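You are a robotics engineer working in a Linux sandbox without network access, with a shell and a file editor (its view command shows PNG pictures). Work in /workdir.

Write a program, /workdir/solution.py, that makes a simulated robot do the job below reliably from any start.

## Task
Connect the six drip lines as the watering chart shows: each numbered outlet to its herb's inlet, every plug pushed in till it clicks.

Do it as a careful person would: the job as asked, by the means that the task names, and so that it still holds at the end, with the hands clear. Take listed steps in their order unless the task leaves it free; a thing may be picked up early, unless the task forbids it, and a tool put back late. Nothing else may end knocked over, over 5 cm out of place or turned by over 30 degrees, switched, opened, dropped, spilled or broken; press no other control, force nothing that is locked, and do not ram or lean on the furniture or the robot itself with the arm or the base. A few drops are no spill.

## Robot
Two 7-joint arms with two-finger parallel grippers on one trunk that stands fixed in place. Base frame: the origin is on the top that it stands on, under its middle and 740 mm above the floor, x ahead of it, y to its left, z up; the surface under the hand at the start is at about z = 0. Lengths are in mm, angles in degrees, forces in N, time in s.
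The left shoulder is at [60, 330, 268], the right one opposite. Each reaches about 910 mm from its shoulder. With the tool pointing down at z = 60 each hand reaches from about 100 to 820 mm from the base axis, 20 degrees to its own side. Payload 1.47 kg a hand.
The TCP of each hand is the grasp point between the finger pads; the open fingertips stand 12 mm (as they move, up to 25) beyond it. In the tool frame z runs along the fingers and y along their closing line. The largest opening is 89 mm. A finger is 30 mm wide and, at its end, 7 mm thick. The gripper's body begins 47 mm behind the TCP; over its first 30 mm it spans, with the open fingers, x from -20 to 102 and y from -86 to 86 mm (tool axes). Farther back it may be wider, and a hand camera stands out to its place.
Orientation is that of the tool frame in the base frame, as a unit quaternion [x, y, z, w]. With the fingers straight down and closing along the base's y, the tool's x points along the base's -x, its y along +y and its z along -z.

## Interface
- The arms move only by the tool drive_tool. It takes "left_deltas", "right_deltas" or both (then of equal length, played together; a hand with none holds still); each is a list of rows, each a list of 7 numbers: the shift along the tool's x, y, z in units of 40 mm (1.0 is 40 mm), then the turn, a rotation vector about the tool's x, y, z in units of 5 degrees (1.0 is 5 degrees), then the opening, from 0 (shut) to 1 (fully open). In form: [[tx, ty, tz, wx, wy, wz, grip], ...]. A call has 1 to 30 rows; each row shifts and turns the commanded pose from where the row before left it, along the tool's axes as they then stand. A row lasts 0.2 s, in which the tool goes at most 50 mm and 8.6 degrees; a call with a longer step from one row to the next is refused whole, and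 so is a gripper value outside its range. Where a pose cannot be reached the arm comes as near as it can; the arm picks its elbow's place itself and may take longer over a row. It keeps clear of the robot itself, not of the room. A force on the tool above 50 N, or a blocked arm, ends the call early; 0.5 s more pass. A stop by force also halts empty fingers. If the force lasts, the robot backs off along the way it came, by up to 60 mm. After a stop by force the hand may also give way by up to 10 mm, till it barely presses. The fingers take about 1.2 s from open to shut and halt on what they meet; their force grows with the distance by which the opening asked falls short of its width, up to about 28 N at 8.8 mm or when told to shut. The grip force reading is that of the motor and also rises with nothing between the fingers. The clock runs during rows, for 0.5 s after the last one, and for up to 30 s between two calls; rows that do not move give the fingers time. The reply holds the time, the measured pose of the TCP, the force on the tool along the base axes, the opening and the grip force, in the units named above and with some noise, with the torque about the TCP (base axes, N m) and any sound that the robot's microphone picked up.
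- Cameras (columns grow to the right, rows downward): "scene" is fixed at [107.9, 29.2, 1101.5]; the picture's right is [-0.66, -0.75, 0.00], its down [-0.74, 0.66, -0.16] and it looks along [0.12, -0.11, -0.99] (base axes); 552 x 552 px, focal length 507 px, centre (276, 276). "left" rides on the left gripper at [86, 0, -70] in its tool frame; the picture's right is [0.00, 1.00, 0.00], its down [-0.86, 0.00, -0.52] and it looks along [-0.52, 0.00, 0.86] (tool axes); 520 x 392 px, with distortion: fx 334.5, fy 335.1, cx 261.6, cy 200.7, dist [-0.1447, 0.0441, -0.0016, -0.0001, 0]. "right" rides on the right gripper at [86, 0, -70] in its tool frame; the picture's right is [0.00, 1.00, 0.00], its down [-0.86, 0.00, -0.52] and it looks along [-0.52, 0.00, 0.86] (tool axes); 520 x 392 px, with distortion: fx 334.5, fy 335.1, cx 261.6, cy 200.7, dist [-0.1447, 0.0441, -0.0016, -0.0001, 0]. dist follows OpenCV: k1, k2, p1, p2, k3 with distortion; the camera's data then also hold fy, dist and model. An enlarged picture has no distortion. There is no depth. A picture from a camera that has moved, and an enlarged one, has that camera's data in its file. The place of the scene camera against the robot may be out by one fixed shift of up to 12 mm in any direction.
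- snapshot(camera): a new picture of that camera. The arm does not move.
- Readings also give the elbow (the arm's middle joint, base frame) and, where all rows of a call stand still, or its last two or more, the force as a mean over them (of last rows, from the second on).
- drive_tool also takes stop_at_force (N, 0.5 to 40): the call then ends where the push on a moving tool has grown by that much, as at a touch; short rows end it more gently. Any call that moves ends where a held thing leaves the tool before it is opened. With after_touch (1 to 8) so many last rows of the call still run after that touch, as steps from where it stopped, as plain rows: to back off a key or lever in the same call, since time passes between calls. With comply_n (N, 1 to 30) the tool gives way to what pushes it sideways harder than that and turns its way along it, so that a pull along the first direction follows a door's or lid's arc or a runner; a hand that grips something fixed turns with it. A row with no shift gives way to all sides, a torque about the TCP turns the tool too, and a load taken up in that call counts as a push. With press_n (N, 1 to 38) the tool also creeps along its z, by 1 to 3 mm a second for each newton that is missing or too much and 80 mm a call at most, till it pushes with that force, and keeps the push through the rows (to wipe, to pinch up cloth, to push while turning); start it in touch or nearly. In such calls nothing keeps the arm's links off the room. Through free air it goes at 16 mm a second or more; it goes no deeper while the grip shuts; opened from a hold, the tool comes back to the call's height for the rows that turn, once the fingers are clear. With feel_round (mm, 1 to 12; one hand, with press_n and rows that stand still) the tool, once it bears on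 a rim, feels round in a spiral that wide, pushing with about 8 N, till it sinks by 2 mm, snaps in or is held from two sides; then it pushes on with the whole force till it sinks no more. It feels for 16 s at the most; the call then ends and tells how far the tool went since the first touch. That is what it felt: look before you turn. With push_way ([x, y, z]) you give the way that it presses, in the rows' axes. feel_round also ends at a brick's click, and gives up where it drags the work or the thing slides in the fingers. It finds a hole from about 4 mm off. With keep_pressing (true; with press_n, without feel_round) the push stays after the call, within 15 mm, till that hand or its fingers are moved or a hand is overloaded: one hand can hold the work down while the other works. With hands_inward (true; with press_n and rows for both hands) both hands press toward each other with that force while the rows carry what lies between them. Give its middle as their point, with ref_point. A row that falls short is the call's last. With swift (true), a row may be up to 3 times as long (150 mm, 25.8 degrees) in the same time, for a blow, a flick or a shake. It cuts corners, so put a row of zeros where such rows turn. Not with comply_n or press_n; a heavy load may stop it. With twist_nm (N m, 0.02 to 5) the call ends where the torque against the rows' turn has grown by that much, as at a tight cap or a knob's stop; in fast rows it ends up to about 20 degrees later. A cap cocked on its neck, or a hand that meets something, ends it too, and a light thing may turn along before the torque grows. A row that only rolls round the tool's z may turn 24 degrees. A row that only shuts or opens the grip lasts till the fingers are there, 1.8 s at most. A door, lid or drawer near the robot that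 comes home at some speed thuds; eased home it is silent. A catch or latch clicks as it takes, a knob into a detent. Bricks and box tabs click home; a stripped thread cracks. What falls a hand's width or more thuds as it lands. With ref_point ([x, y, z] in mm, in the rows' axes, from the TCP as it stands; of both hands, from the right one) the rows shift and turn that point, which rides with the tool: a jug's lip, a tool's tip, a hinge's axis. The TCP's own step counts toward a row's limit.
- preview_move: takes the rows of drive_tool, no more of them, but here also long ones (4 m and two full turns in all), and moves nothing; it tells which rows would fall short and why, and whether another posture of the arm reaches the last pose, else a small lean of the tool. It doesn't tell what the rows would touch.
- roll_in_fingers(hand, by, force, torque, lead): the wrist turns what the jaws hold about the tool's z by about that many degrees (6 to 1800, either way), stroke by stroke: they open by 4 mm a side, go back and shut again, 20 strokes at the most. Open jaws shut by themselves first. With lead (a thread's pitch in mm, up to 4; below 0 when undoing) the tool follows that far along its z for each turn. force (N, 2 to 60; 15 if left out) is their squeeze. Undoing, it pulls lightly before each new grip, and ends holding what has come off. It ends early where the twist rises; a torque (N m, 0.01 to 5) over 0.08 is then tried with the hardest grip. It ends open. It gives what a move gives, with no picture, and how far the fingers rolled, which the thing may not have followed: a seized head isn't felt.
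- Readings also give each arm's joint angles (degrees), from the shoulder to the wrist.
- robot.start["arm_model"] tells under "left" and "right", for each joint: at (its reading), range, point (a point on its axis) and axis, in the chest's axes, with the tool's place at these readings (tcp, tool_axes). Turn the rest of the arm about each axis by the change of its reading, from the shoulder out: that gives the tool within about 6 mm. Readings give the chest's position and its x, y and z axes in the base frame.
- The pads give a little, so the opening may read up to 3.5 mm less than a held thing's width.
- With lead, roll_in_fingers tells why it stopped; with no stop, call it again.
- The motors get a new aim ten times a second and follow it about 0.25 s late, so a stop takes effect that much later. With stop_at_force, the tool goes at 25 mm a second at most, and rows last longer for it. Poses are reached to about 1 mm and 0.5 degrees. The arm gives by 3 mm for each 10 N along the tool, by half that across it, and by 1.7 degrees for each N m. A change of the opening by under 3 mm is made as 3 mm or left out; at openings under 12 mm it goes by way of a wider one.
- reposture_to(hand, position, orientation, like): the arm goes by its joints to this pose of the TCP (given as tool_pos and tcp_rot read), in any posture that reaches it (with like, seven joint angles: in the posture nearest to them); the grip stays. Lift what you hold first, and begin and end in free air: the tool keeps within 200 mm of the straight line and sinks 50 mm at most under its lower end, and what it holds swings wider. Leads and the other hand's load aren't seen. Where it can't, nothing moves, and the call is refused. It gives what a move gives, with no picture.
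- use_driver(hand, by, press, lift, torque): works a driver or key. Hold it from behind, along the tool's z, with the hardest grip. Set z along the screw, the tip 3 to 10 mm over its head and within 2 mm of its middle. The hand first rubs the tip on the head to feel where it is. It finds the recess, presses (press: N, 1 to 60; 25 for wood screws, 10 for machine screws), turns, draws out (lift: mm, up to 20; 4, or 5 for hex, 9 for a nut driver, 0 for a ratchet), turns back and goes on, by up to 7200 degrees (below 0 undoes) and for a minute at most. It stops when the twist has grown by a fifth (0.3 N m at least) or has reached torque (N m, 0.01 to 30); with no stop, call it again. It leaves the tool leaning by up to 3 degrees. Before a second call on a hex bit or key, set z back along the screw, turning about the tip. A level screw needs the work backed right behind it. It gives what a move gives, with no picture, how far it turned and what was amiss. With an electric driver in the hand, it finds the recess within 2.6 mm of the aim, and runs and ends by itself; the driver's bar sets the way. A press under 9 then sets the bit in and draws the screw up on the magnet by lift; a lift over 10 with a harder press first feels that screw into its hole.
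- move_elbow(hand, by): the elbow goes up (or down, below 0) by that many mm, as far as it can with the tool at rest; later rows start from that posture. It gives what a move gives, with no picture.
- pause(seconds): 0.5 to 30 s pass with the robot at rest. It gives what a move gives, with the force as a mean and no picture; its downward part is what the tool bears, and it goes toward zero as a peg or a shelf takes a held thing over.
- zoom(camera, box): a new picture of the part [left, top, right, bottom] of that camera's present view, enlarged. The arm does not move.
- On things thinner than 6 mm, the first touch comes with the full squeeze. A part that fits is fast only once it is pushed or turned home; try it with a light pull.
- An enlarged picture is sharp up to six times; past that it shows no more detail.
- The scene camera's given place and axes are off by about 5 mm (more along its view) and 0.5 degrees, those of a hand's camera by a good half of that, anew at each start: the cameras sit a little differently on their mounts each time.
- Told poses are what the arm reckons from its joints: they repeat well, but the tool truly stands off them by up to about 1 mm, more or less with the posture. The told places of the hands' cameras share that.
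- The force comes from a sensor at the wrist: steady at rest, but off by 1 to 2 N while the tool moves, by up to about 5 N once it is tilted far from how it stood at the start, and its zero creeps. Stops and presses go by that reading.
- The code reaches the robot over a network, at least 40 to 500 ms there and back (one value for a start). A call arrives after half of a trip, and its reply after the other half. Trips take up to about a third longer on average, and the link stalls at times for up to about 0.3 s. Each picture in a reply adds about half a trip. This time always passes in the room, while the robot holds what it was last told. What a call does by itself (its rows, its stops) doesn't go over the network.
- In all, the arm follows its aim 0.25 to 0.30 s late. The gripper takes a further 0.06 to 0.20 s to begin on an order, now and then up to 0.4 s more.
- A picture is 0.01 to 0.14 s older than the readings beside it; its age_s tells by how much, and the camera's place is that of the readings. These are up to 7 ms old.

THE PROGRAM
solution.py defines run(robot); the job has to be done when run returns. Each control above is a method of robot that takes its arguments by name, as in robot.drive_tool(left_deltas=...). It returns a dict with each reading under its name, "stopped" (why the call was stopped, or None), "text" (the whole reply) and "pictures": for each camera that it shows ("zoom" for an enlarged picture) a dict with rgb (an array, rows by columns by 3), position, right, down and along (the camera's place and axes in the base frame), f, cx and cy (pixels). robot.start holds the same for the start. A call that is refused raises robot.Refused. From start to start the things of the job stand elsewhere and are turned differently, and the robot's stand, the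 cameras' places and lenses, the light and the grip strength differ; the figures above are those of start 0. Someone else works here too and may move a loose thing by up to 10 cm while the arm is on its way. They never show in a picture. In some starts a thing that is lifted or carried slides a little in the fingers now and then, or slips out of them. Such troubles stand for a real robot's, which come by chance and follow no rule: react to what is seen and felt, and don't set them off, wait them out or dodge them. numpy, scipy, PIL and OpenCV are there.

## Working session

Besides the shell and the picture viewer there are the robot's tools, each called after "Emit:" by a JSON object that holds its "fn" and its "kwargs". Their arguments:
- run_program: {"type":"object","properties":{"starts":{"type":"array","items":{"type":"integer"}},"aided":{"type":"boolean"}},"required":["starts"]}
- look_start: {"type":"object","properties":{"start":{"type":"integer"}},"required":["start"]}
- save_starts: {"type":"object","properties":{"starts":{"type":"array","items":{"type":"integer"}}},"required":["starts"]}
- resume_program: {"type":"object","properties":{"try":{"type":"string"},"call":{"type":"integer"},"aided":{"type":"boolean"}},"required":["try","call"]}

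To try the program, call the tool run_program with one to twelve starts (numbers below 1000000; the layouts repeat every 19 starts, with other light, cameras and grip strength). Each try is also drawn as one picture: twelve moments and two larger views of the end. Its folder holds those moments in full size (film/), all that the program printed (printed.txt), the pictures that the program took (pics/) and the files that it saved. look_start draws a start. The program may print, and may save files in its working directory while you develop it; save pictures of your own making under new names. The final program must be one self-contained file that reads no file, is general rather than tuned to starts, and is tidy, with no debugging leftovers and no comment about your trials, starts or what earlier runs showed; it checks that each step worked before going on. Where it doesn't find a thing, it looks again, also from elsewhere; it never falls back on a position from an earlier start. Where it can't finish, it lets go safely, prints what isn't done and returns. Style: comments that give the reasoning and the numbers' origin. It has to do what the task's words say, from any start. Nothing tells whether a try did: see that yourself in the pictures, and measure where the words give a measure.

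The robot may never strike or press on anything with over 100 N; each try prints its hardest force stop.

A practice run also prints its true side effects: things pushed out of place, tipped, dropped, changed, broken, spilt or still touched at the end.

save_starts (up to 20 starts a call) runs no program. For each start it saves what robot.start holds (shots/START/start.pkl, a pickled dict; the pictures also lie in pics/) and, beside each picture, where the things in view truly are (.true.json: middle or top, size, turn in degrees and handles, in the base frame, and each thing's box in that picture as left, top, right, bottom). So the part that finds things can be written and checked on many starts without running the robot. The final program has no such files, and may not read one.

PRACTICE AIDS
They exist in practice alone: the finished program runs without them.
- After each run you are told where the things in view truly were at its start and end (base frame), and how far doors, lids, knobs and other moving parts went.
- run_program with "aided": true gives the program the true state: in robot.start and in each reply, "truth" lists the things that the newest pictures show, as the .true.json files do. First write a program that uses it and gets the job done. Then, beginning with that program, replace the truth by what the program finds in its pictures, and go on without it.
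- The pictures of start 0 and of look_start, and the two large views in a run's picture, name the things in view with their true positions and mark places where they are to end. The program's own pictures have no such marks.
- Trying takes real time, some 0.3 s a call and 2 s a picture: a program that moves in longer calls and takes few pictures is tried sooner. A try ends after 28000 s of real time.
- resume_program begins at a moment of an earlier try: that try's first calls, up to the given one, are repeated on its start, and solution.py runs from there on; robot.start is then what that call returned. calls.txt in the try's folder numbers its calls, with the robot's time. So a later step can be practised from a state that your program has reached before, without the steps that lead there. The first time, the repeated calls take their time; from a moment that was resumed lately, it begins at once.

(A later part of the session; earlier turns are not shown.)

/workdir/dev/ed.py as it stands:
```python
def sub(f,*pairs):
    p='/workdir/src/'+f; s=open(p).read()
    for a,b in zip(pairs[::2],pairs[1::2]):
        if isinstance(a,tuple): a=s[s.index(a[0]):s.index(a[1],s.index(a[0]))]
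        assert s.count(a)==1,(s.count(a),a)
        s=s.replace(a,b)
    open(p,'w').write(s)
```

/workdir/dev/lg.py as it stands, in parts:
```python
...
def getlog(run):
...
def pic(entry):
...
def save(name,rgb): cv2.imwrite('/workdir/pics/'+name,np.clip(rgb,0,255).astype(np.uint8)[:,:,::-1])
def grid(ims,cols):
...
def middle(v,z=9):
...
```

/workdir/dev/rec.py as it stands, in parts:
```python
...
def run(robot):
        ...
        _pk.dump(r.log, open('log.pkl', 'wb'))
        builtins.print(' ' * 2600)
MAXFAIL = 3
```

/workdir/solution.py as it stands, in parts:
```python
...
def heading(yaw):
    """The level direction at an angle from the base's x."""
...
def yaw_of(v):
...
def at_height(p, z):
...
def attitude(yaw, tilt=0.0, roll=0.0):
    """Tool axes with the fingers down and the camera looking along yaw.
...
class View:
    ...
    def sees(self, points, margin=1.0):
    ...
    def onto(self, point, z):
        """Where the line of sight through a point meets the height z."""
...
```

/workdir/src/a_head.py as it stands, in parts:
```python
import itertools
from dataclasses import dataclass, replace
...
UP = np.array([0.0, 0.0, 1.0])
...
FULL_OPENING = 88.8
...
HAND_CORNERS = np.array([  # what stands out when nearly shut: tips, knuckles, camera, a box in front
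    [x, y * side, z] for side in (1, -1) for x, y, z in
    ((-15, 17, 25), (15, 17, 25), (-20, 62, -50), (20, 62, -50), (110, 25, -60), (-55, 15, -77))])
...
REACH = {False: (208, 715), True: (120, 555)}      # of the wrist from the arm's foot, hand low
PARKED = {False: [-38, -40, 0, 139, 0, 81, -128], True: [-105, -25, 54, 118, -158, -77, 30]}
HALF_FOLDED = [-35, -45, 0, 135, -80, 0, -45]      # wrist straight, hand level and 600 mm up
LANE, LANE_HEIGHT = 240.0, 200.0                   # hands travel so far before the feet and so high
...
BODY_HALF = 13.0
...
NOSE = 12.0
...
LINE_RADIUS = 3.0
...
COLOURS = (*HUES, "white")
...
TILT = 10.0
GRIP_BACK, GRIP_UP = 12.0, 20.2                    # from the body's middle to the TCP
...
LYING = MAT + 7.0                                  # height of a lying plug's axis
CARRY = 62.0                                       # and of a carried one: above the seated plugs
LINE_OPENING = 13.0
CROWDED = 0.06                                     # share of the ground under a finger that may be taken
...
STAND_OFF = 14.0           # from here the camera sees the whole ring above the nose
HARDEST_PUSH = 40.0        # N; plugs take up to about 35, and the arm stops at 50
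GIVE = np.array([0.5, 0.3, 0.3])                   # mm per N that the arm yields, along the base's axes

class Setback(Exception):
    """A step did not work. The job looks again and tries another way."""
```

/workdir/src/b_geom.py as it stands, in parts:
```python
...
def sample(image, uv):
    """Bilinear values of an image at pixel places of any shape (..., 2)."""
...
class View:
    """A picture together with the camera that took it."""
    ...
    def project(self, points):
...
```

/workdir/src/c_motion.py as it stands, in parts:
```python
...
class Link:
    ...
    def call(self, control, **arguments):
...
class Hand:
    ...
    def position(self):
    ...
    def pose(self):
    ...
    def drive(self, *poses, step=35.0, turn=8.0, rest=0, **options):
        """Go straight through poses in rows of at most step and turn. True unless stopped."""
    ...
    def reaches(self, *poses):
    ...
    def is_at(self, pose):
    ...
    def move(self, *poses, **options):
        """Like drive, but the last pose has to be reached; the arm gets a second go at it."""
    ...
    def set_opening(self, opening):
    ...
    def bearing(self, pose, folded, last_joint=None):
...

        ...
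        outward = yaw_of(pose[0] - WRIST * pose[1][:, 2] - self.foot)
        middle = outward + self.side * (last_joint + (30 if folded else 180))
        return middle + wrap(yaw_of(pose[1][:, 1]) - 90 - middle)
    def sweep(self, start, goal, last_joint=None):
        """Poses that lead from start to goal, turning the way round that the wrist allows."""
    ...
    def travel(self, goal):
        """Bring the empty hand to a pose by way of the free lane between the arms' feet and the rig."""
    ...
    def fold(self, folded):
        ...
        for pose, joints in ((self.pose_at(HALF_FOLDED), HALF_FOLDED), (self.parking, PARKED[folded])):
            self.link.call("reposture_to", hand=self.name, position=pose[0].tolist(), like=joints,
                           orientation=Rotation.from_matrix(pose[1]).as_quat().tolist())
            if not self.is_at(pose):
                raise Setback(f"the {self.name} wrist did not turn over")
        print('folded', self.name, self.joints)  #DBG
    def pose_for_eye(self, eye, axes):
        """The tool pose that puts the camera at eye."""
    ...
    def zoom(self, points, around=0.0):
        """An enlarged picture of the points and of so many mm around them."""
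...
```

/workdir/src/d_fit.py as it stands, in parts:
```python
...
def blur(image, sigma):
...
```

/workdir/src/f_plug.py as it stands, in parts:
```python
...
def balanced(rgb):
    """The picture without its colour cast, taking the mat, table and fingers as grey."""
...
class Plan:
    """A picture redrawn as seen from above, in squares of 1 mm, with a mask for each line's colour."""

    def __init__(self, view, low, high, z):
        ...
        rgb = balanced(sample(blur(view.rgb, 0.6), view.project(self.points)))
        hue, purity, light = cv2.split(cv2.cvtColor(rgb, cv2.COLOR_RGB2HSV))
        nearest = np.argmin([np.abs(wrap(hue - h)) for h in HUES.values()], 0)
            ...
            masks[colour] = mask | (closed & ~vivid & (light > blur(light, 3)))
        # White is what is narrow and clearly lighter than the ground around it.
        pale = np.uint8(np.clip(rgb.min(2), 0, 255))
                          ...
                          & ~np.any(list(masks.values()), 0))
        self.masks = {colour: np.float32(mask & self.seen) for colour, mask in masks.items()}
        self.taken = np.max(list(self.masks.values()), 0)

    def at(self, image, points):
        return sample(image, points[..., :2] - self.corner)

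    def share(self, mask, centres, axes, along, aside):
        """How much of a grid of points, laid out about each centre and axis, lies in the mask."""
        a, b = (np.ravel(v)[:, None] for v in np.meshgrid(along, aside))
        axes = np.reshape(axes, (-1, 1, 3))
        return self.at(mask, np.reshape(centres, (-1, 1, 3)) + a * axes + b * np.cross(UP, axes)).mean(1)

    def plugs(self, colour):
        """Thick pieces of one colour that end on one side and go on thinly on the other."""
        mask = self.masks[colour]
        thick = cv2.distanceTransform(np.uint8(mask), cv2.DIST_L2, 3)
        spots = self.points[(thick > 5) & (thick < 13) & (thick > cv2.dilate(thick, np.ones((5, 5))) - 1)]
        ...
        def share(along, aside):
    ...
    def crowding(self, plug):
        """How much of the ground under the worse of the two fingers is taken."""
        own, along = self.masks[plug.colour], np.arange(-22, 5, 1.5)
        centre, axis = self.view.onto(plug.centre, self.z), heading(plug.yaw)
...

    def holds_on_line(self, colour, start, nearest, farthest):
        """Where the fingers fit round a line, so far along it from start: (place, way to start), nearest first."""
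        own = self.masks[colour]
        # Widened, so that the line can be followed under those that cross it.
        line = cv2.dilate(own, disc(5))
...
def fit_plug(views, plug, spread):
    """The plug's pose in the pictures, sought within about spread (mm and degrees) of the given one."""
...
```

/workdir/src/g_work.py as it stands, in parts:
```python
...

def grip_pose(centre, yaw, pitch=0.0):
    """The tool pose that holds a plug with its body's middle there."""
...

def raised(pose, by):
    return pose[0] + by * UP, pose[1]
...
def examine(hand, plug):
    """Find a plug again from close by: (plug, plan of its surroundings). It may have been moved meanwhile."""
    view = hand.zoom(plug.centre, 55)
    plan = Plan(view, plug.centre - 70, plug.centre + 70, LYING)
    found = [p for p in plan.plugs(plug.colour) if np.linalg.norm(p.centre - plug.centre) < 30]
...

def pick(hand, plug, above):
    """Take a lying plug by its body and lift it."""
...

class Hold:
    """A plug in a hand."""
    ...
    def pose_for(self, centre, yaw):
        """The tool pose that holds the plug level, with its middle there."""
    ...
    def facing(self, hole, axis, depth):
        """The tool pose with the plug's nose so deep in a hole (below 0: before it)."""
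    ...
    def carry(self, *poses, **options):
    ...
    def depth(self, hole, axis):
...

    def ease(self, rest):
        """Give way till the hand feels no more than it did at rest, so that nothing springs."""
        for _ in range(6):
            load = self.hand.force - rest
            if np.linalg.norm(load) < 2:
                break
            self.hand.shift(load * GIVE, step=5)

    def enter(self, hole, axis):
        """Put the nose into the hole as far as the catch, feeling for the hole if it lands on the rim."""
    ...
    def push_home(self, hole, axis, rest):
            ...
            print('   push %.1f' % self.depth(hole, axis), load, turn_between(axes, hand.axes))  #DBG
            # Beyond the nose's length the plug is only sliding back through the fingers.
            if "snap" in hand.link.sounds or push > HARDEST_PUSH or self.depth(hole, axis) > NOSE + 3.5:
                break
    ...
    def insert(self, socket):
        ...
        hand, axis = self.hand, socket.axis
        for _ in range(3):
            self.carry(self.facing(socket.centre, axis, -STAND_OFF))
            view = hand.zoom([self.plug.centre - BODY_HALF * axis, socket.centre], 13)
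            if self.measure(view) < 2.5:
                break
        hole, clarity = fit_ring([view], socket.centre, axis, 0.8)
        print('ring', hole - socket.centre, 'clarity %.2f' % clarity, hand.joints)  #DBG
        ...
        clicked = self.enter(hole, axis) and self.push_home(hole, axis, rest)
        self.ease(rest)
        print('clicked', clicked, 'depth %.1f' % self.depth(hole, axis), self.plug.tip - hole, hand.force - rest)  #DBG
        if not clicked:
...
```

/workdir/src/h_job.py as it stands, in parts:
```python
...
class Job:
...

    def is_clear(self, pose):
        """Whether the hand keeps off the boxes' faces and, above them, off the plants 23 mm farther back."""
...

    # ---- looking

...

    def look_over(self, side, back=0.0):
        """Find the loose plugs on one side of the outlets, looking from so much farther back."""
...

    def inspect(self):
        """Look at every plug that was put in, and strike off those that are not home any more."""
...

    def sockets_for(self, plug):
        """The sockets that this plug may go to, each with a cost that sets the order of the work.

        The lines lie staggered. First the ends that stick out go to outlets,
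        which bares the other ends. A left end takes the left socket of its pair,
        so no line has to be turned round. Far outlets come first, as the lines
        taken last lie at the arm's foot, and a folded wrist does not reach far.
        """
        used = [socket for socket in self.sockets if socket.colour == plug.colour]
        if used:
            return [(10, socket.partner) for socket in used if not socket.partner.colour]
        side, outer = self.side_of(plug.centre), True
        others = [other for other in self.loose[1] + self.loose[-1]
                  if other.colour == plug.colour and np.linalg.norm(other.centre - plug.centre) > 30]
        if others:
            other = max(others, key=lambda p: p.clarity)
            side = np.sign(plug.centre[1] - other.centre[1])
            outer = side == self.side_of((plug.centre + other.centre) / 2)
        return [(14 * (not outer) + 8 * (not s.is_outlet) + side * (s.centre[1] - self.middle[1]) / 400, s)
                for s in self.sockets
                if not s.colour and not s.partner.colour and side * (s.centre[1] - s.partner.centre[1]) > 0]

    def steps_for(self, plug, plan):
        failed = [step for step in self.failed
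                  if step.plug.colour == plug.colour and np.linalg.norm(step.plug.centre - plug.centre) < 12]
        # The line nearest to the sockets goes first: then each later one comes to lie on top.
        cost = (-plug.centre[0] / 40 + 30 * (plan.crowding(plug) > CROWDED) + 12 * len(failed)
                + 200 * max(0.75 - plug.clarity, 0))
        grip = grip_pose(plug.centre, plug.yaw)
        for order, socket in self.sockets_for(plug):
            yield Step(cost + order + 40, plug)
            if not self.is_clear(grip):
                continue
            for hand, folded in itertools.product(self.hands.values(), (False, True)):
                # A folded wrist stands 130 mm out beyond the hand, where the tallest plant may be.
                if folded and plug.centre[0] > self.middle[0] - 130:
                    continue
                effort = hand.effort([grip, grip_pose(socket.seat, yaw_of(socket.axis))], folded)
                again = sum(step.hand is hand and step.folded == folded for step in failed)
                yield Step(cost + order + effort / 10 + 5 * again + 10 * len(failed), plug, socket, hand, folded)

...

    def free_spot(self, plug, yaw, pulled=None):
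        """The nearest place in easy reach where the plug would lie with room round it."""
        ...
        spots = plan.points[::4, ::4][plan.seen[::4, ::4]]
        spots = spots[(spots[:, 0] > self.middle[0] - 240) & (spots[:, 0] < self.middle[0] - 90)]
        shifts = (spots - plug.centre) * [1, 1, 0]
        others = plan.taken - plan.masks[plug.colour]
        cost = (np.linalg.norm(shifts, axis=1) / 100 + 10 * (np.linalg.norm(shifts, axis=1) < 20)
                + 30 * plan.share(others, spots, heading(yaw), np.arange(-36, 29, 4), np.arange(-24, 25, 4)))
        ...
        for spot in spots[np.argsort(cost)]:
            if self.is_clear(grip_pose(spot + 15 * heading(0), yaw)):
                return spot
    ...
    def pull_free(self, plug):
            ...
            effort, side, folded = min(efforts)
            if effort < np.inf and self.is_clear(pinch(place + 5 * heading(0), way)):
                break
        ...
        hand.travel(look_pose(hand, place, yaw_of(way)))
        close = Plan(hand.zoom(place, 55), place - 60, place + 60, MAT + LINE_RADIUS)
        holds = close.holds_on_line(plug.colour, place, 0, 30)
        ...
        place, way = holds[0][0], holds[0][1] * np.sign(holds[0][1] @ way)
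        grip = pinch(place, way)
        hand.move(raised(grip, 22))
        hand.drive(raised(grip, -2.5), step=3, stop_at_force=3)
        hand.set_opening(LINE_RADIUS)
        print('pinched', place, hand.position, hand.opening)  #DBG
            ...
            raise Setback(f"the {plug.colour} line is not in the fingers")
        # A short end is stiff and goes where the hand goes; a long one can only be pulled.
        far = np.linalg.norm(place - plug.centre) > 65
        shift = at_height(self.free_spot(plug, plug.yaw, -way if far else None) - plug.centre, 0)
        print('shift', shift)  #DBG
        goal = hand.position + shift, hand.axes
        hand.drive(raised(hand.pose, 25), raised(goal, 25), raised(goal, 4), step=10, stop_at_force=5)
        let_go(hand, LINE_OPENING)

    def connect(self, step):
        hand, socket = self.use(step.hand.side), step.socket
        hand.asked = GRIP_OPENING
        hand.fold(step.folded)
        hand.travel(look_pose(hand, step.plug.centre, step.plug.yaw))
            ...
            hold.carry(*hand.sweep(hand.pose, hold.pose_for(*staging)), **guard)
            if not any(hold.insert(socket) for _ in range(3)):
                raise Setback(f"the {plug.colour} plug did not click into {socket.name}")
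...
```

View /workdir/pics/a.png

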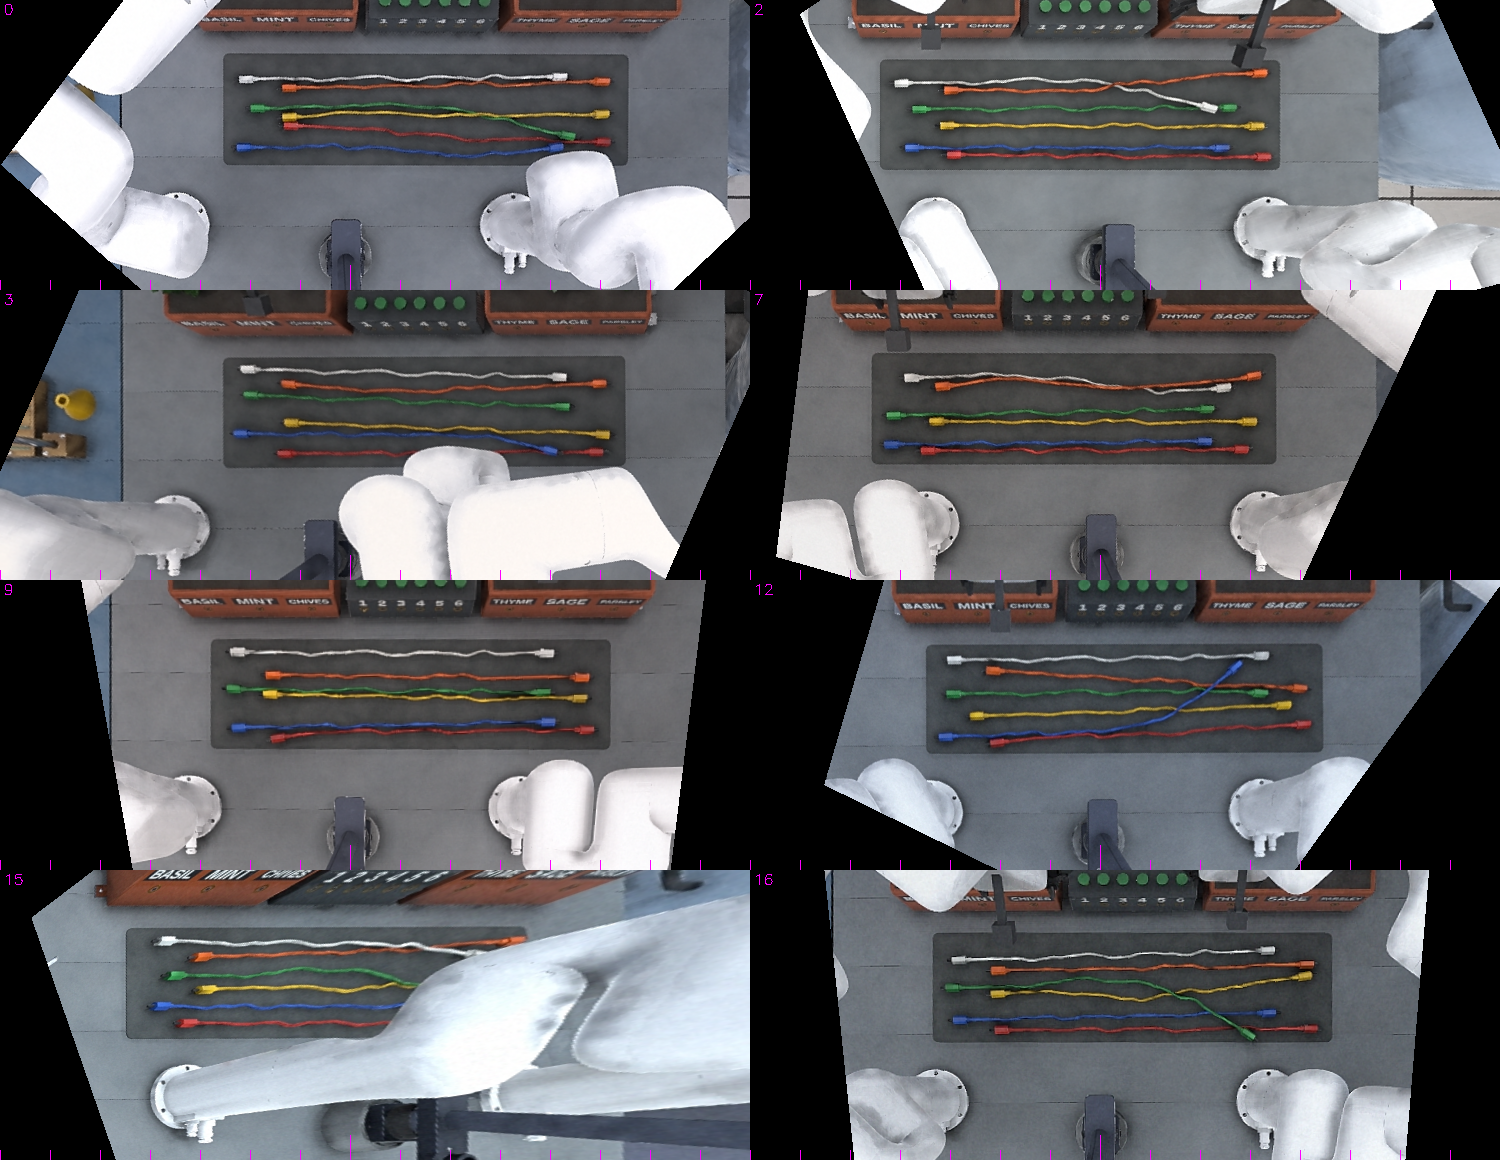

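```bash
cd /workdir && python3 dev/calls.py 013_start6 36 60 | cut -c1-200 | sed -E 's/\[ *-?[0-9]+ +-?[0-9]+ +-?[0-9]+ +-?[0-9]+ +-?[0-9]+ +-?[0-9]+ +-?[0-9]+\]//'; python3 dev/calls.py 013_start6 178 188 | cut -c1-200| sed -E 's/\[ *-?[0-9]+ +-?[0-9]+ +-?[0-9]+ +-?[0-9]+ +-?[0-9]+ +-?[0-9]+ +-?[0-9]+\]//'
```

```text
36 drive left 2 t69.8 [357.6 356.4  47.9] yaw 90  F [ 0.5  0.1 -0.2] op 20.7  
37 drive left 7 t72.2 [357.1 355.7  29.4] yaw 90  F [ 0.2 -0.1  0.2] op 20.7  stopped in row 7 (left hand): the force on the tool changed by as much as was asked; the comm
38 drive left 1 t73.5 [357.3 355.4  32.4] yaw 90  F [ 0.6 -1.5  3.1] op 14.5  stopped in row 1 (left hand): the force on the tool passed its limit at 50 N (the readings ar
39 drive left 3 t74.8 [356.9 355.   84.3] yaw 90  F [ 0.2 -0.2 -0.4] op 14.5  
40 drive left 21 t79.8 [324.1 -50.5  83.4] yaw 0  F [0.  0.  0.2] op 14.5  
41 drive left 4 t81.2 [388.9 -51.2  65. ] yaw 0  F [-0.2 -0.1  0. ] op 14.5  
42 zoom  
43 drive left 1 t82.7 [395.2 -50.8  65.3] yaw 0  F [-0.1 -0.2 -0.3] op 14.5  
44 drive left 5 t84.4 [404.  -51.5  65.3] yaw 0  F [-2.3  0.6 -0.4] op 14.5  
45 drive left 2 t85.4 [404.4 -51.1  64.8] yaw -0  F [-5.2  0.5 -1.3] op 14.5  
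46 drive left 2 t86.5 [405.9 -51.4  64.5] yaw 0  F [-6.5  0.6 -1.2] op 14.5  
47 drive left 2 t87.6 [408.  -51.2  64.1] yaw 0  F [-7.4  0.4  0.2] op 14.5  
48 drive left 2 t88.7 [408.5 -51.1  64.5] yaw 0  F [-9.6  1.2  0.3] op 14.5  
49 drive left 2 t89.8 [408.9 -51.1  64.3] yaw 0  F [-12.7   1.4   1.8] op 14.5  
50 drive left 2 t90.9 [409.9 -50.8  64.6] yaw -0  F [-16.3   1.5   1.7] op 14.5  
51 drive left 2 t92.0 [410.3 -51.1  64.3] yaw -0  F [-18.5   2.2   1.4] op 14.5  
52 drive left 2 t93.0 [413.5 -51.1  64.6] yaw 0  F [-15.7  -1.7  -1.3] op 14.5 snap 
53 drive left 2 t94.1 [413.9 -51.1  64.5] yaw 1  F [-3.2 -4.3 -5.4] op 14.5  
54 drive left 1 t95.0 [413.8 -51.1  64.4] yaw 1  F [-3.2 -2.2 -1.5] op 14.5  
55 drive left 1 t95.9 [413.8 -51.1  64.3] yaw 1  F [ 0.  -2.6 -1.7] op 14.5  
56 drive left 1 t96.8 [413.7 -51.3  64.3] yaw 1  F [-1.4  0.1  2.2] op 14.5  
57 drive left 1 t97.6 [413.7 -51.3  64.3] yaw 1  F [ 1.8 -0.6 -0.2] op 14.5  
58 drive left 1 t98.5 [413.7 -51.3  64.3] yaw 1  F [0.8 0.  0.2] op 14.5  
59 drive left 1 t100.1 [413.7 -51.3  64.2] yaw 1  F [-0.2  0.  -0.6] op 21.2  
60 drive left 4 t101.6 [404.4 -51.8 112.9] yaw 1  F [ 0.1 -0.3 -0.3] op 21.2  
178 drive right 2 t300.7 [ 411.1 -350.3   62.1] yaw 0  F [-16.8  -0.7   4.1] op 16.1  
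179 drive right 2 t301.8 [ 411.4 -350.2   62.4] yaw 0  F [-18.    0.8   1.6] op 16.1  
180 drive right 2 t302.8 [ 415.1 -349.9   62. ] yaw 0  F [-14.9  -1.3  -1. ] op 16.1 snap 
181 drive right 2 t303.9 [ 414.8 -349.9   61.7] yaw 0  F [  0.5   0.4 -14.7] op 16.1  
182 drive right 1 t304.8 [ 414.7 -350.    61.6] yaw 0  F [-7.9  0.3 -2.9] op 16.1  
183 drive right 1 t305.7 [ 414.5 -350.1   61.4] yaw 0  F [-0.5  0.6 -4.1] op 16.1  
184 drive right 1 t306.6 [ 414.3 -350.1   61.3] yaw 0  F [ 4.4  1.5 -4.2] op 16.1  
185 drive right 1 t307.4 [ 414.3 -350.1   61.2] yaw 0  F [-2.   0.7  2.9] op 16.1  
186 drive right 1 t308.3 [ 414.3 -350.    61.2] yaw 0  F [-1.4 -1.6  3.3] op 16.1  
187 drive right 1 t309.4 [ 413.8 -349.7   60.4] yaw 0  F [ 0.4 -0.2  0. ] op 20.5  
188 drive right 4 t310.9 [ 404.  -349.7  109.8] yaw -0  F [ 0.3  0.  -0.4] op 20.5  
```

```bash
cd /workdir && cat > /tmp/t.py <<'E'
exec(open('/workdir/dev/lg.py').read())
L=getlog('013_start6'); ims=[]
for i in (143,192,222):
    v=View(pic(L[i])); c=np.array([290,40+200*np.sign(middle(v)[1]),9]); h=np.array([190,295,0])
    P=Plan(v,c-h,c+h,9)
    rgb = balanced(sample(blur(v.rgb, 0.6), v.project(P.points)))
    pale = np.uint8(np.clip(rgb.min(2), 0, 255))
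    ground = np.maximum(cv2.morphologyEx(blur(pale, 1.5), cv2.MORPH_OPEN, np.ones((25, 25))), cv2.medianBlur(pale, 51))
    r=np.clip((pale-ground)/(255-ground+1),0,1)
    cm=cv2.applyColorMap(np.uint8(r*255),cv2.COLORMAP_JET)[:,:,::-1]
    T=lambda a: np.ascontiguousarray(np.transpose(a,(1,0,2))[::-1,::-1])
    ims+= [T(rgb*P.seen[...,None]),T(cm*P.seen[...,None])]
    print(pale[295,280:320:2], ground[295,280:320:2].astype(int))
save('a.png',grid(ims,2))
E
python3 /tmp/t.py
```

```text
[120 119 119 121 121 118 127 162 180 178 175 175 176 176 174 173 170 168 166 161] [125 125 125 126 126 127 133 158 158 158 158 158 158 158 158 160 162 163 163 163]
[122 121 121 150 184 187 183 185 186 184 185 185 183 180 176 171 165 161 158 151] [137 138 140 155 167 167 167 167 167 167 167 167 167 167 167 167 167 162 158 153]
[110 110 115 143 174 177 173 172 173 173 173 173 170 166 164 161 158 153 148 143] [127 128 130 144 156 156 156 156 156 156 156 156 156 156 156 156 156 151 147 141]
```

View /workdir/pics/a.png

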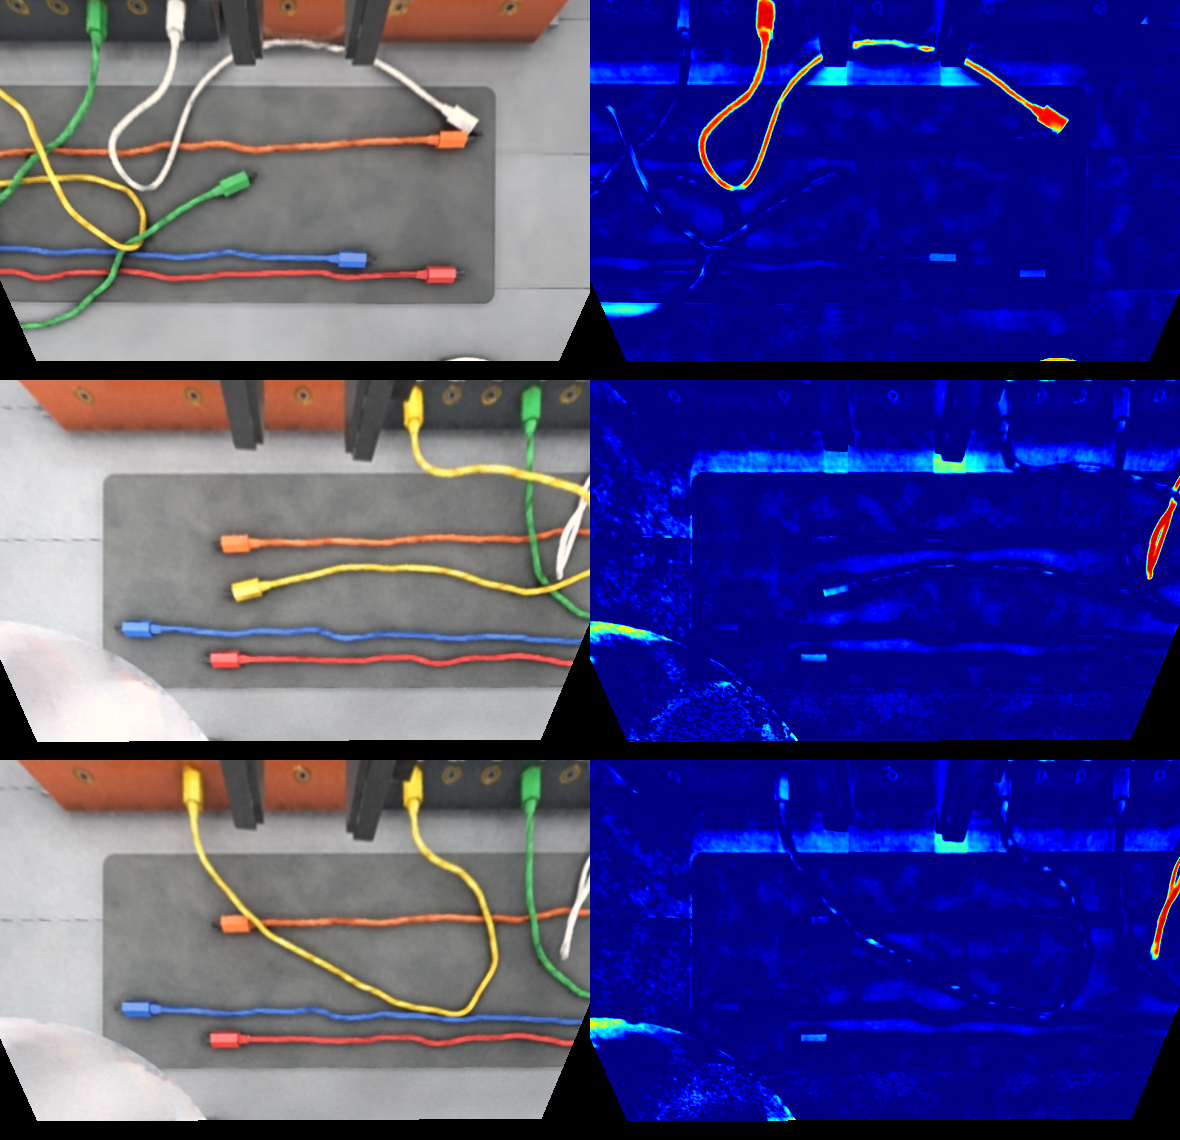

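```bash
cd /workdir && cat > /tmp/e.py <<'E'
exec(open('/workdir/dev/ed.py').read())
sub('a_head.py',
'[-105, -25, 54, 118, -158, -77, 30]','[32, -20, -54, 116, 164, -77, 74]',
'HALF_FOLDED = [-35, -45, 0, 135, -80, 0, -45]      #','HALF_FOLDED = [-35, -45, 0, 135, 80, 0, -45]       #',
'GIVE = np.array([0.5, 0.3, 0.3]) ','GIVE = np.array([0.5, 0.2, 0.2]) ')
sub('c_motion.py',
'(30 if folded else 180)','(-20 if folded else 180)',
('            self.link.call("reposture_to"','            if not self.is_at(pose):\n                raise Setback(f"the {self.name} wrist'),
'''            # The robot's search for a way is a matter of chance, so a refusal is not final.
            for _ in range(5):
                with contextlib.suppress(Setback):
                    self.link.call("reposture_to", hand=self.name, position=pose[0].tolist(), like=joints,
                                   orientation=Rotation.from_matrix(pose[1]).as_quat().tolist())
                    break
''')
sub('a_head.py','import itertools','import contextlib\nimport itertools')
sub('f_plug.py',
('    """A picture redrawn','        hue, purity'),
'''    """Pictures from one place, redrawn as seen from above in squares of 1 mm, with a mask for each colour."""

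    def __init__(self, views, low, high, z):
        self.view, self.z = views[0], z
        self.corner = np.round(low[:2])
        x, y = np.meshgrid(np.arange(self.corner[0], high[0]), np.arange(self.corner[1], high[1]))
        self.points = np.stack([x, y, np.full_like(x, z)], -1)
        seen = np.array([view.sees(self.points) for view in views])
        self.seen = seen.any(0)
        rgb = balanced(np.choose(seen.argmax(0)[..., None],
                                 [sample(blur(view.rgb, 0.6), view.project(self.points)) for view in views]))
        self.rgb = rgb  #DBG
''',
('        # White is what is narrow','    def at(self'),
'''        self.masks = {colour: np.float32(mask & self.seen) for colour, mask in masks.items()}
        # White is what is narrow and clearly lighter than the ground around it. This mask is
        # graded, or a strip of light table would break up into pieces that look like plugs.
        pale = np.uint8(np.clip(rgb.min(2), 0, 255))
        ground = np.maximum(cv2.morphologyEx(blur(pale, 1.5), cv2.MORPH_OPEN, np.ones((25, 25))),
                            cv2.medianBlur(pale, 51))
        whiteness = np.interp((pale - ground) / np.maximum(255 - ground, 40), [0.18, 0.45], [0, 1])
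        self.masks["white"] = np.float32(whiteness * (self.seen & (purity < 0.2) & ~np.any(list(masks.values()), 0)))
        self.taken = np.max(list(self.masks.values()), 0).round()

    def others(self, colour):
        return self.taken - self.masks[colour].round()

''',
'cv2.distanceTransform(np.uint8(mask), ','cv2.distanceTransform(np.uint8(mask.round()), ',
('        own, along = self.masks[plug.colour]','    def holds_on_line'),
'''        own, others, along = self.masks[plug.colour].round(), self.others(plug.colour), np.arange(-22, 9, 1.5)
        centre, axis = self.view.onto(plug.centre, self.z), heading(plug.yaw)
        return float(max(self.share(others, centre, axis, along, side * np.arange(10.5, 16))[0]
                         + self.share(own, centre, axis, along, side * np.arange(14, 17))[0]
                         for side in (1, -1)))

''',
'''        own = self.masks[colour]
        # Widened''','''        own = self.masks[colour].round()
        # Widened''')
sub('g_work.py',
('def grip_pose','def raised'),
'''def grip_pose(centre, yaw, pitch=0.0, lean=0.0):
    """The tool pose that holds a plug with its body's middle there."""
    local = (GRIP_BACK * heading(0) - GRIP_UP * UP) @ attitude(0, TILT)
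    axes = attitude(yaw, TILT + pitch, lean)
    return centre - axes @ local, axes


def is_clear(pose, face):
    """Whether the hand keeps off the sockets' face and, above the boxes, off the plants 23 mm farther back."""
    x, _, z = (pose[0] + HAND_CORNERS @ pose[1].T - face).T
    return bool((x < np.where(z > 70, 21, -1.5)).all())


''',
'''    view = hand.zoom(plug.centre, 55)
    plan = Plan(view, ''','''    view = hand.zoom(plug.centre, 55)
    plan = Plan([view], ''',
('def pick(','class Hold'),
'''def reach_down(hand, grip, farther):
    """Lower the open fingers till they touch, a little past the grip at most. Tells how far above it they stopped."""
    hand.move(raised(grip, 18), step=10)
    hand.drive(raised(grip, -farther), step=3, stop_at_force=3)
    short = hand.position[2] - grip[0][2]
    # The tips move out as they shut, and must not jam on the ground.
    hand.shift(0.8 * UP)
    print('short %.1f' % short, hand.position - grip[0], hand.force)  #DBG
    return short


def pick(hand, plug, above, lean):
    """Take a lying plug by its body. None if a finger comes down on something beside it."""
    # A second, lower view gives the height: the plug may be lying on another line.
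    hand.move(raised(grip_pose(plug.centre, plug.yaw, 0, lean), 32))
    plug = fit_plug([above, hand.zoom(plug.centre, 28)], plug, [2, 2, 3, 3, 5, 12])
    print('pick', plug.centre, 'yaw %.1f pitch %.1f roll %.1f clarity %.2f lean %d' % (plug.yaw, plug.pitch, plug.roll, plug.clarity, lean), hand.joints)  #DBG
    if plug.clarity < 1.6:
        raise Setback(f"the {plug.colour} plug does not show clearly")
    # The pads have to reach below the body's widest edge, or it squirts out from under them.
    if reach_down(hand, grip_pose(plug.centre, plug.yaw, np.clip(plug.pitch, -20, 5), lean), 1.5) > 3:
        hand.shift(50 * UP)
        return None
    hand.set_opening(0)
    print('shut', hand.opening, hand.force, hand.link.state['stopped'])  #DBG
    return Hold(hand, plug)


''',
('    def ease(','    def enter'),
'''    def ease(self, rest):
        """Give way till the hand feels about that force, so that nothing springs as the fingers open."""
        for _ in range(3):
            load = self.hand.force - rest
            if np.linalg.norm(load) < 5:
                break
            self.hand.shift(load * GIVE, step=5)

''',
'''            # Beyond the nose's length the plug is only sliding back through the fingers.
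            if "snap" in hand.link.sounds or push > HARDEST_PUSH or self.depth(hole, axis) > NOSE + 3.5:''',
'''            # The plug may slide back through the fingers, which brings the hand up to the boxes.
            if "snap" in hand.link.sounds or push > HARDEST_PUSH or not is_clear(hand.pose, hole + axis):''',
'''        for _ in range(3):
            self.carry(self.facing(socket.centre, axis, -STAND_OFF))
''','''        for _ in range(3):
            self.carry(self.facing(socket.centre, axis, -STAND_OFF))
''',
'''        hole, clarity = fit_ring''','''        if self.seen.clarity < 1.2 or not is_clear(self.facing(socket.centre, axis, NOSE), socket.centre):
            raise Setback(f"the {self.seen.colour} plug sits badly in the fingers")
        hole, clarity = fit_ring''',
'''        self.ease(rest)
''','''        # A light push is left, since a pull of 5 N may undo the plug.
        self.ease(rest - 3 * axis)
''')
sub('h_job.py',
('    def is_clear(self','    # ---- looking'),'',
('    def look_over(','    def inspect'),
'''    def look_over(self, side, again=False):
        """Find the loose plugs on one side of the outlets. Looking again, from elsewhere, adds to them."""
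        hand = self.use(side)
        hand.asked = FULL_OPENING
        # The camera looks straight down between the open fingers, and is clear of its own arm.
        centre = at_height(self.middle + [-160, side * 280, 0], LYING)
        eye = centre + ([-50, -side * 90, 440] if again else [10, 0, 480])
        hand.travel(hand.pose_for_eye(eye, attitude(90 * side, -22 if again else -31, -7 * side * again)))
        corners = np.array([[i, j, 0] for i in (160, -160) for j in (150, -150)])
        views = [hand.zoom(centre + [0, y, 0] + corners) for y in (-145, 145)]
        plan = self.plans[side] = Plan(views, centre - [190, 310, 0], centre + [190, 310, 0], LYING)
        found = [plug for colour in COLOURS for plug in plan.plugs(colour) if self.is_loose(plug, plan)]
        if again:
            found += [old for old in self.loose[side] if not any(old.is_near(plug, 15) for plug in found)]
        self.loose[side] = found
        print('loose', side, ' '.join('%s(%d,%d|%d %.2f %.2f)' % (p.colour[0], p.centre[0], p.centre[1], p.yaw, p.clarity, plan.crowding(p)) for p in self.loose[side]))  #DBG
        PLANS.append((len(self.link.robot.log) - 1, side, plan.corner, cv2.imencode('.jpg', np.uint8(np.clip(plan.rgb * plan.seen[..., None], 0, 255)))[1]))  #DBG

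    def is_loose(self, plug, plan):
        """Not a plug that sits in its socket, nor a part of the robot's white feet."""
        return (not any(s.colour == plug.colour and np.linalg.norm(plan.view.onto(s.seat, plan.z) - plug.centre) < 15
                        for s in self.sockets)
                and all(np.linalg.norm(plug.centre - hand.foot) > 75 for hand in self.hands.values())
                and plug.centre[0] < self.middle[0] - 3)

''',
('    def sockets_for(','    def free_spot'),
'''    def sockets_for(self, plug):
        """The sockets that this plug may go to, each with a cost that sets the order of the work.

        A line that is carried back over one that lies on it hooks round it and
        may not reach. So all first ends go to outlets, beginning with the line
        next to the rig, and then the second ends to inlets, from the middle out.
        The lines lie staggered: the ends that stick out go first, which bares
        the others. A left end takes the left socket of its pair, so that no
        line has to be turned round.
        """
        used = [socket for socket in self.sockets if socket.colour == plug.colour]
        if used:
            return [(100 + abs(s.partner.centre[1] - self.middle[1]) / 3, s.partner)
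                    for s in used if not s.partner.colour]
        side, outer = self.side_of(plug.centre), True
        others = [other for other in self.loose[1] + self.loose[-1]
                  if other.colour == plug.colour and not other.is_near(plug, 30)]
        if others:
            other = max(others, key=lambda p: p.clarity)
            side = np.sign(plug.centre[1] - other.centre[1])
            outer = side == self.side_of((plug.centre + other.centre) / 2)
        order = (self.middle[0] - plug.centre[0]) / 3 + 45 * (not outer)
        return [(order + 30 * (not s.is_outlet) - side * (s.centre[1] - self.middle[1]) / 50, s)
                for s in self.sockets
                if not s.colour and not s.partner.colour and side * (s.centre[1] - s.partner.centre[1]) > 0]

    def steps_for(self, plug, plan):
        failed = [step for step in self.failed if step.plug.is_near(plug, 12)]
        cost = (12 * (plan.crowding(plug) > CROWDED) + 300 * max(0.75 - plug.clarity, 0) + 8 * len(failed)
                + 3 * sum(step.plug.colour == plug.colour for step in self.failed))
        grip = grip_pose(plug.centre, plug.yaw)
        for order, socket in self.sockets_for(plug):
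            yield Step(cost + order + 20, plug)
            if not is_clear(grip, self.middle):
                continue
            for hand, folded in itertools.product(self.hands.values(), (False, True)):
                # A folded wrist stands 130 mm out beyond the hand, where the tallest plant may be.
                if folded and plug.centre[0] > self.middle[0] - 130:
                    continue
                effort = hand.effort([grip, grip_pose(socket.seat, yaw_of(socket.axis))], folded)
                again = sum(step.hand is hand and step.folded == folded for step in failed)
                yield Step(cost + order + effort / 10 + 5 * again + 9 * len(failed), plug, socket, hand, folded)

    def best_step(self):
        return min((step for side, plan in self.plans.items() for plug in self.loose[side]
                    for step in self.steps_for(plug, plan)), key=lambda step: step.cost, default=None)

    def choose(self):
        """The best next step, by a fresh look at its side, and by more looks while a plug is missing."""
        step = self.best_step()
        first = self.side_of(step.plug.centre) if step else 1
        fresh = []
        for side, again in ((first, False), (-first, False), (-first, True), (first, True)):
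            self.look_over(side, again)
            fresh += self.loose[side]
            step = self.best_step()
            known = [socket.colour for socket in self.sockets]
            known += [plug.colour for plug in self.loose[1] + self.loose[-1] if plug.clarity > 0.7]
            if step and step.plug in fresh and all(known.count(colour) >= 2 for colour in COLOURS):
                break
        return step

''',
'others = plan.taken - plan.masks[plug.colour]\n','others = plan.others(plug.colour)\n',
'''        spots = spots[(spots[:, 0] > self.middle[0] - 240) & (spots[:, 0] < self.middle[0] - 90)]
''','''        x, y, _ = (spots - self.middle).T
        spots = spots[(x > -225) & (x < -90) & (np.abs(y) < 520)]
''',
'if self.is_clear(grip_pose(spot + 15 * heading(0), yaw)):','if is_clear(grip_pose(spot + 15 * heading(0), yaw), self.middle):',
'self.is_clear(pinch(place + 5 * heading(0), way))','is_clear(pinch(place + 5 * heading(0), way), self.middle)',
'Plan(hand.zoom(place, 55), ','Plan([hand.zoom(place, 55)], ',
('        grip = pinch(place, way)\n','        hand.set_opening(LINE_RADIUS)'),
'''        reach_down(hand, pinch(place, way), 3.5)
''',
('        # A short end is stiff','        let_go(hand, LINE_OPENING)'),
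'''        # A short end is stiff and goes where the hand goes; a long one can only be pulled.
        length = np.linalg.norm(place - plug.centre)
        shift = at_height(self.free_spot(plug, plug.yaw, -way if length > 65 else None) - plug.centre, 0)
        # The plug is first drawn out backward from under whatever lies across it.
        ahead = np.arange(0, min(length, 65) + BODY_HALF + NOSE)
        covered = ahead[plan.at(plan.others(plug.colour), plug.tip - ahead[::-1, None] * plug.axis) > 0.5]
        drawn = hand.position - way * (covered.max() + 12 if len(covered) else 0), hand.axes
        print('shift', shift, 'length %.0f' % length, 'drawn', drawn[0] - hand.position)  #DBG
        goal = hand.position + shift, hand.axes
        hand.drive(raised(hand.pose, 8), raised(drawn, 8), raised(drawn, 35), raised(goal, 35), raised(goal, 4),
                   step=10, stop_at_force=5)
''',
('        grip = grip_pose(plug.centre, plug.yaw)\n        if plan.crowding','            if not any(hold.insert'),
'''        if plan.crowding(plug) > CROWDED or not is_clear(grip_pose(plug.centre, plug.yaw), self.middle):
            return self.pull_free(plug)
        # The plug is turned on its way to a place before the socket where the hand has room.
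        staging = at_height(socket.seat - 70 * socket.axis, CARRY), yaw_of(socket.axis)
        # Close to an arm's foot the hand has to lean away from it.
        for lean in np.sign(plug.axis[1]) * np.array([0, 3, 6]):
            grip = grip_pose(plug.centre, plug.yaw, 0, lean)
            if hand.reaches(grip, raised(grip, CARRY), grip_pose(*staging), grip_pose(socket.centre, staging[1])):
                break
        else:
            raise Setback(f"the {hand.name} arm cannot bring the {plug.colour} plug to its socket")
        hold = pick(hand, plug, plan.view, lean)
        if not hold:
            return self.pull_free(plug)
        try:
            out = (plug.centre[1] - self.middle[1]) * np.sign(plug.axis[1])
            if not socket.partner.colour and abs(plug.axis[1]) > 0.9 and out > 150:
                hold.carry(raised(hand.pose, 19))
                hold.carry(hold.pose_for(hold.plug.centre - [0, (out - 105) * np.sign(plug.axis[1]), 0], plug.yaw))
            # A line that is plugged in at its other end must not be tugged: 5 N may pull a plug out.
            guard = {"stop_at_force": 4} if socket.partner.colour else {}
            hold.carry(raised(hand.pose, CARRY - hold.plug.centre[2]))
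            hold.carry(*hand.sweep(hand.pose, hold.pose_for(*staging)), **guard)
''')
s=open('/workdir/dev/rec.py').read()
if 'PLANS' not in s:
    s=s.replace("        builtins.print(' ' * 2600)","        _pk.dump(PLANS, open('plans.pkl', 'wb'))\n        builtins.print(' ' * 2600)").replace('MAXFAIL = 3','PLANS = []\nMAXFAIL = 5')
    open('/workdir/dev/rec.py','w').write(s)
E
python3 /tmp/e.py && cat src/*.py dev/rec.py > solution.py && python3 -c "
import ast;ast.parse(open('/workdir/solution.py').read())" && python3 -m pyflakes solution.py 2>/dev/null; grep -n "self.is_clear" src/*.py
cat > dev/plans.py <<'E'
# dev/plans.py RUN cols [scale] [from to]: the overview plans of a run, upright
import pickle,sys,glob,cv2,numpy as np
P=pickle.load(open(glob.glob(f'/workdir/runs/{sys.argv[1]}')[0]+'/plans.pkl','rb')); cols=int(sys.argv[2]); S=float(sys.argv[3]) if len(sys.argv)>3 else .5
a,b=map(int,sys.argv[4:6]) if len(sys.argv)>4 else (0,9999)
ims=[]
for i,side,c,j in P:
    if a<=i<=b:
        im=np.ascontiguousarray(np.transpose(cv2.imdecode(j,1),(1,0,2))[::-1,::-1,::-1][:380,:620]); im=cv2.resize(im,None,fx=S,fy=S,interpolation=cv2.INTER_AREA)
        cv2.putText(im,f'{i}',(3,im.shape[0]-5),0,0.5,(255,0,255),1); ims.append(im)
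while len(ims)%cols: ims.append(ims[0]*0)
cv2.imwrite('/workdir/pics/a.png',np.vstack([np.hstack(ims[i:i+cols]) for i in range(0,len(ims),cols)]))
E
```

```text
(no output)
```

Emit:
{"fn": "run_program", "kwargs": {"starts": [6,0], "aided": true}}

```text
start 6: the program ran to its end; ended at 50 s after 27 calls; force stops 0; side effects: none; picture: runs/015_start6/film.png
truly, at the start (base frame, mm): red drip line middle [205.0, 5.0, 5.0]; red plug middle [205.0, 312.0, 9.0], turned -113.0 degrees; red plug middle [205.0, -302.0, 9.0], turned -46.0 degrees; blue drip line middle [228.0, 92.0, 5.0]; blue plug middle [236.0, 399.0, 9.0], turned -141.0 degrees; blue plug middle [220.0, -215.0, 9.0], turned -97.0 degrees; yellow drip line middle [266.0, -12.0, 5.0]; yellow plug middle [279.0, 295.0, 9.0], turned -43.0 degrees; yellow plug middle [254.0, -319.0, 9.0], turned -112.0 degrees; green drip line middle [301.0, 66.0, 5.0]; green plug middle [306.0, 373.0, 9.0], turned -77.0 degrees; green plug middle [296.0, -241.0, 9.0], turned -79.0 degrees; orange drip line middle [330.0, -5.0, 5.0]; orange plug middle [321.0, 302.0, 9.0], turned -39.0 degrees; orange plug middle [340.0, -312.0, 9.0], turned -108.0 degrees; white drip line middle [359.0, 62.0, 5.0]
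truly, at the end (base frame, mm): red drip line middle [205.0, 5.0, 5.0]; red plug middle [205.0, 312.0, 9.0], turned -113.0 degrees; red plug middle [205.0, -302.0, 9.0], turned -46.0 degrees; blue drip line middle [228.0, 92.0, 5.0]; blue plug middle [236.0, 399.0, 9.0], turned -141.0 degrees; blue plug middle [220.0, -215.0, 9.0], turned -97.0 degrees; yellow drip line middle [266.0, -12.0, 5.0]; yellow plug middle [279.0, 295.0, 9.0], turned -43.0 degrees; yellow plug middle [254.0, -319.0, 9.0], turned -112.0 degrees; green drip line middle [301.0, 66.0, 5.0]; green plug middle [306.0, 373.0, 9.0], turned -77.0 degrees; green plug middle [296.0, -241.0, 9.0], turned -79.0 degrees; orange drip line middle [330.0, -5.0, 5.0]; orange plug middle [321.0, 302.0, 9.0], turned -39.0 degrees; orange plug middle [340.0, -312.0, 9.0], turned -108.0 degrees; white drip line middle [359.0, 62.0, 5.0]

start 0: the program ran to its end; ended at 56 s after 28 calls; force stops 0; side effects: none; picture: runs/015_start0/film.png
truly, at the start (base frame, mm): red drip line middle [236.0, -199.0, 5.0]; red plug middle [254.0, 107.0, 9.0], turned -3.0 degrees; red plug middle [223.0, -506.0, 9.0], turned -117.0 degrees; blue drip line middle [207.0, -108.0, 5.0]; blue plug middle [212.0, 199.0, 9.0], turned -57.0 degrees; blue plug middle [213.0, -414.0, 9.0], turned -117.0 degrees; yellow drip line middle [277.0, -196.0, 7.0]; yellow plug middle [271.0, 110.0, 9.0], turned 2.0 degrees; yellow plug middle [278.0, -503.0, 9.0], turned -177.0 degrees; green drip line middle [282.0, -135.0, 8.0]; green plug middle [288.0, 172.0, 9.0], turned -1.0 degrees; green plug middle [236.0, -437.0, 9.0], turned 169.0 degrees; orange drip line middle [335.0, -197.0, 5.0]; orange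 plug middle [328.0, 110.0, 9.0], turned -69.0 degrees; orange plug middle [342.0, -504.0, 9.0], turned -93.0 degrees; white drip line middle [348.0, -113.0, 5.0]
truly, at the end (base frame, mm): red drip line middle [236.0, -199.0, 5.0]; red plug middle [254.0, 107.0, 9.0], turned -3.0 degrees; red plug middle [223.0, -506.0, 9.0], turned -117.0 degrees; blue drip line middle [207.0, -108.0, 5.0]; blue plug middle [212.0, 199.0, 9.0], turned -57.0 degrees; blue plug middle [213.0, -414.0, 9.0], turned -117.0 degrees; yellow drip line middle [277.0, -196.0, 7.0]; yellow plug middle [271.0, 110.0, 9.0], turned 2.0 degrees; yellow plug middle [278.0, -503.0, 9.0], turned -177.0 degrees; green drip line middle [282.0, -135.0, 8.0]; green plug middle [288.0, 172.0, 9.0], turned -1.0 degrees; green plug middle [236.0, -437.0, 9.0], turned 169.0 degrees; orange drip line middle [335.0, -197.0, 5.0]; orange plug middle [328.0, 110.0, 9.0], turned -69.0 degrees; orange plug middle [342.0, -504.0, 9.0], turned -93.0 degrees; white drip line middle [348.0, -113.0, 5.0]
```

```bash
cd /workdir && grep -v "from the left \[" runs/015_start6/printed.txt | cut -c1-200 | tail -12
```

```text
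  File "solution.py", line 1153, in <genexpr>
    for step in self.steps_for(plug, plan)), key=lambda step: step.cost, default=None)
                ~~~~~~~~~~~~~~^^^^^^^^^^^^
  File "solution.py", line 1139, in steps_for
    for order, socket in self.sockets_for(plug):
                         ~~~~~~~~~~~~~~~~^^^^^^
  File "solution.py", line 1124, in sockets_for
    if other.colour == plug.colour and not other.is_near(plug, 30)]
                                           ^^^^^^^^^^^^^
AttributeError: 'Plug' object has no attribute 'is_near'

                                                                                                                                                                                                        
```

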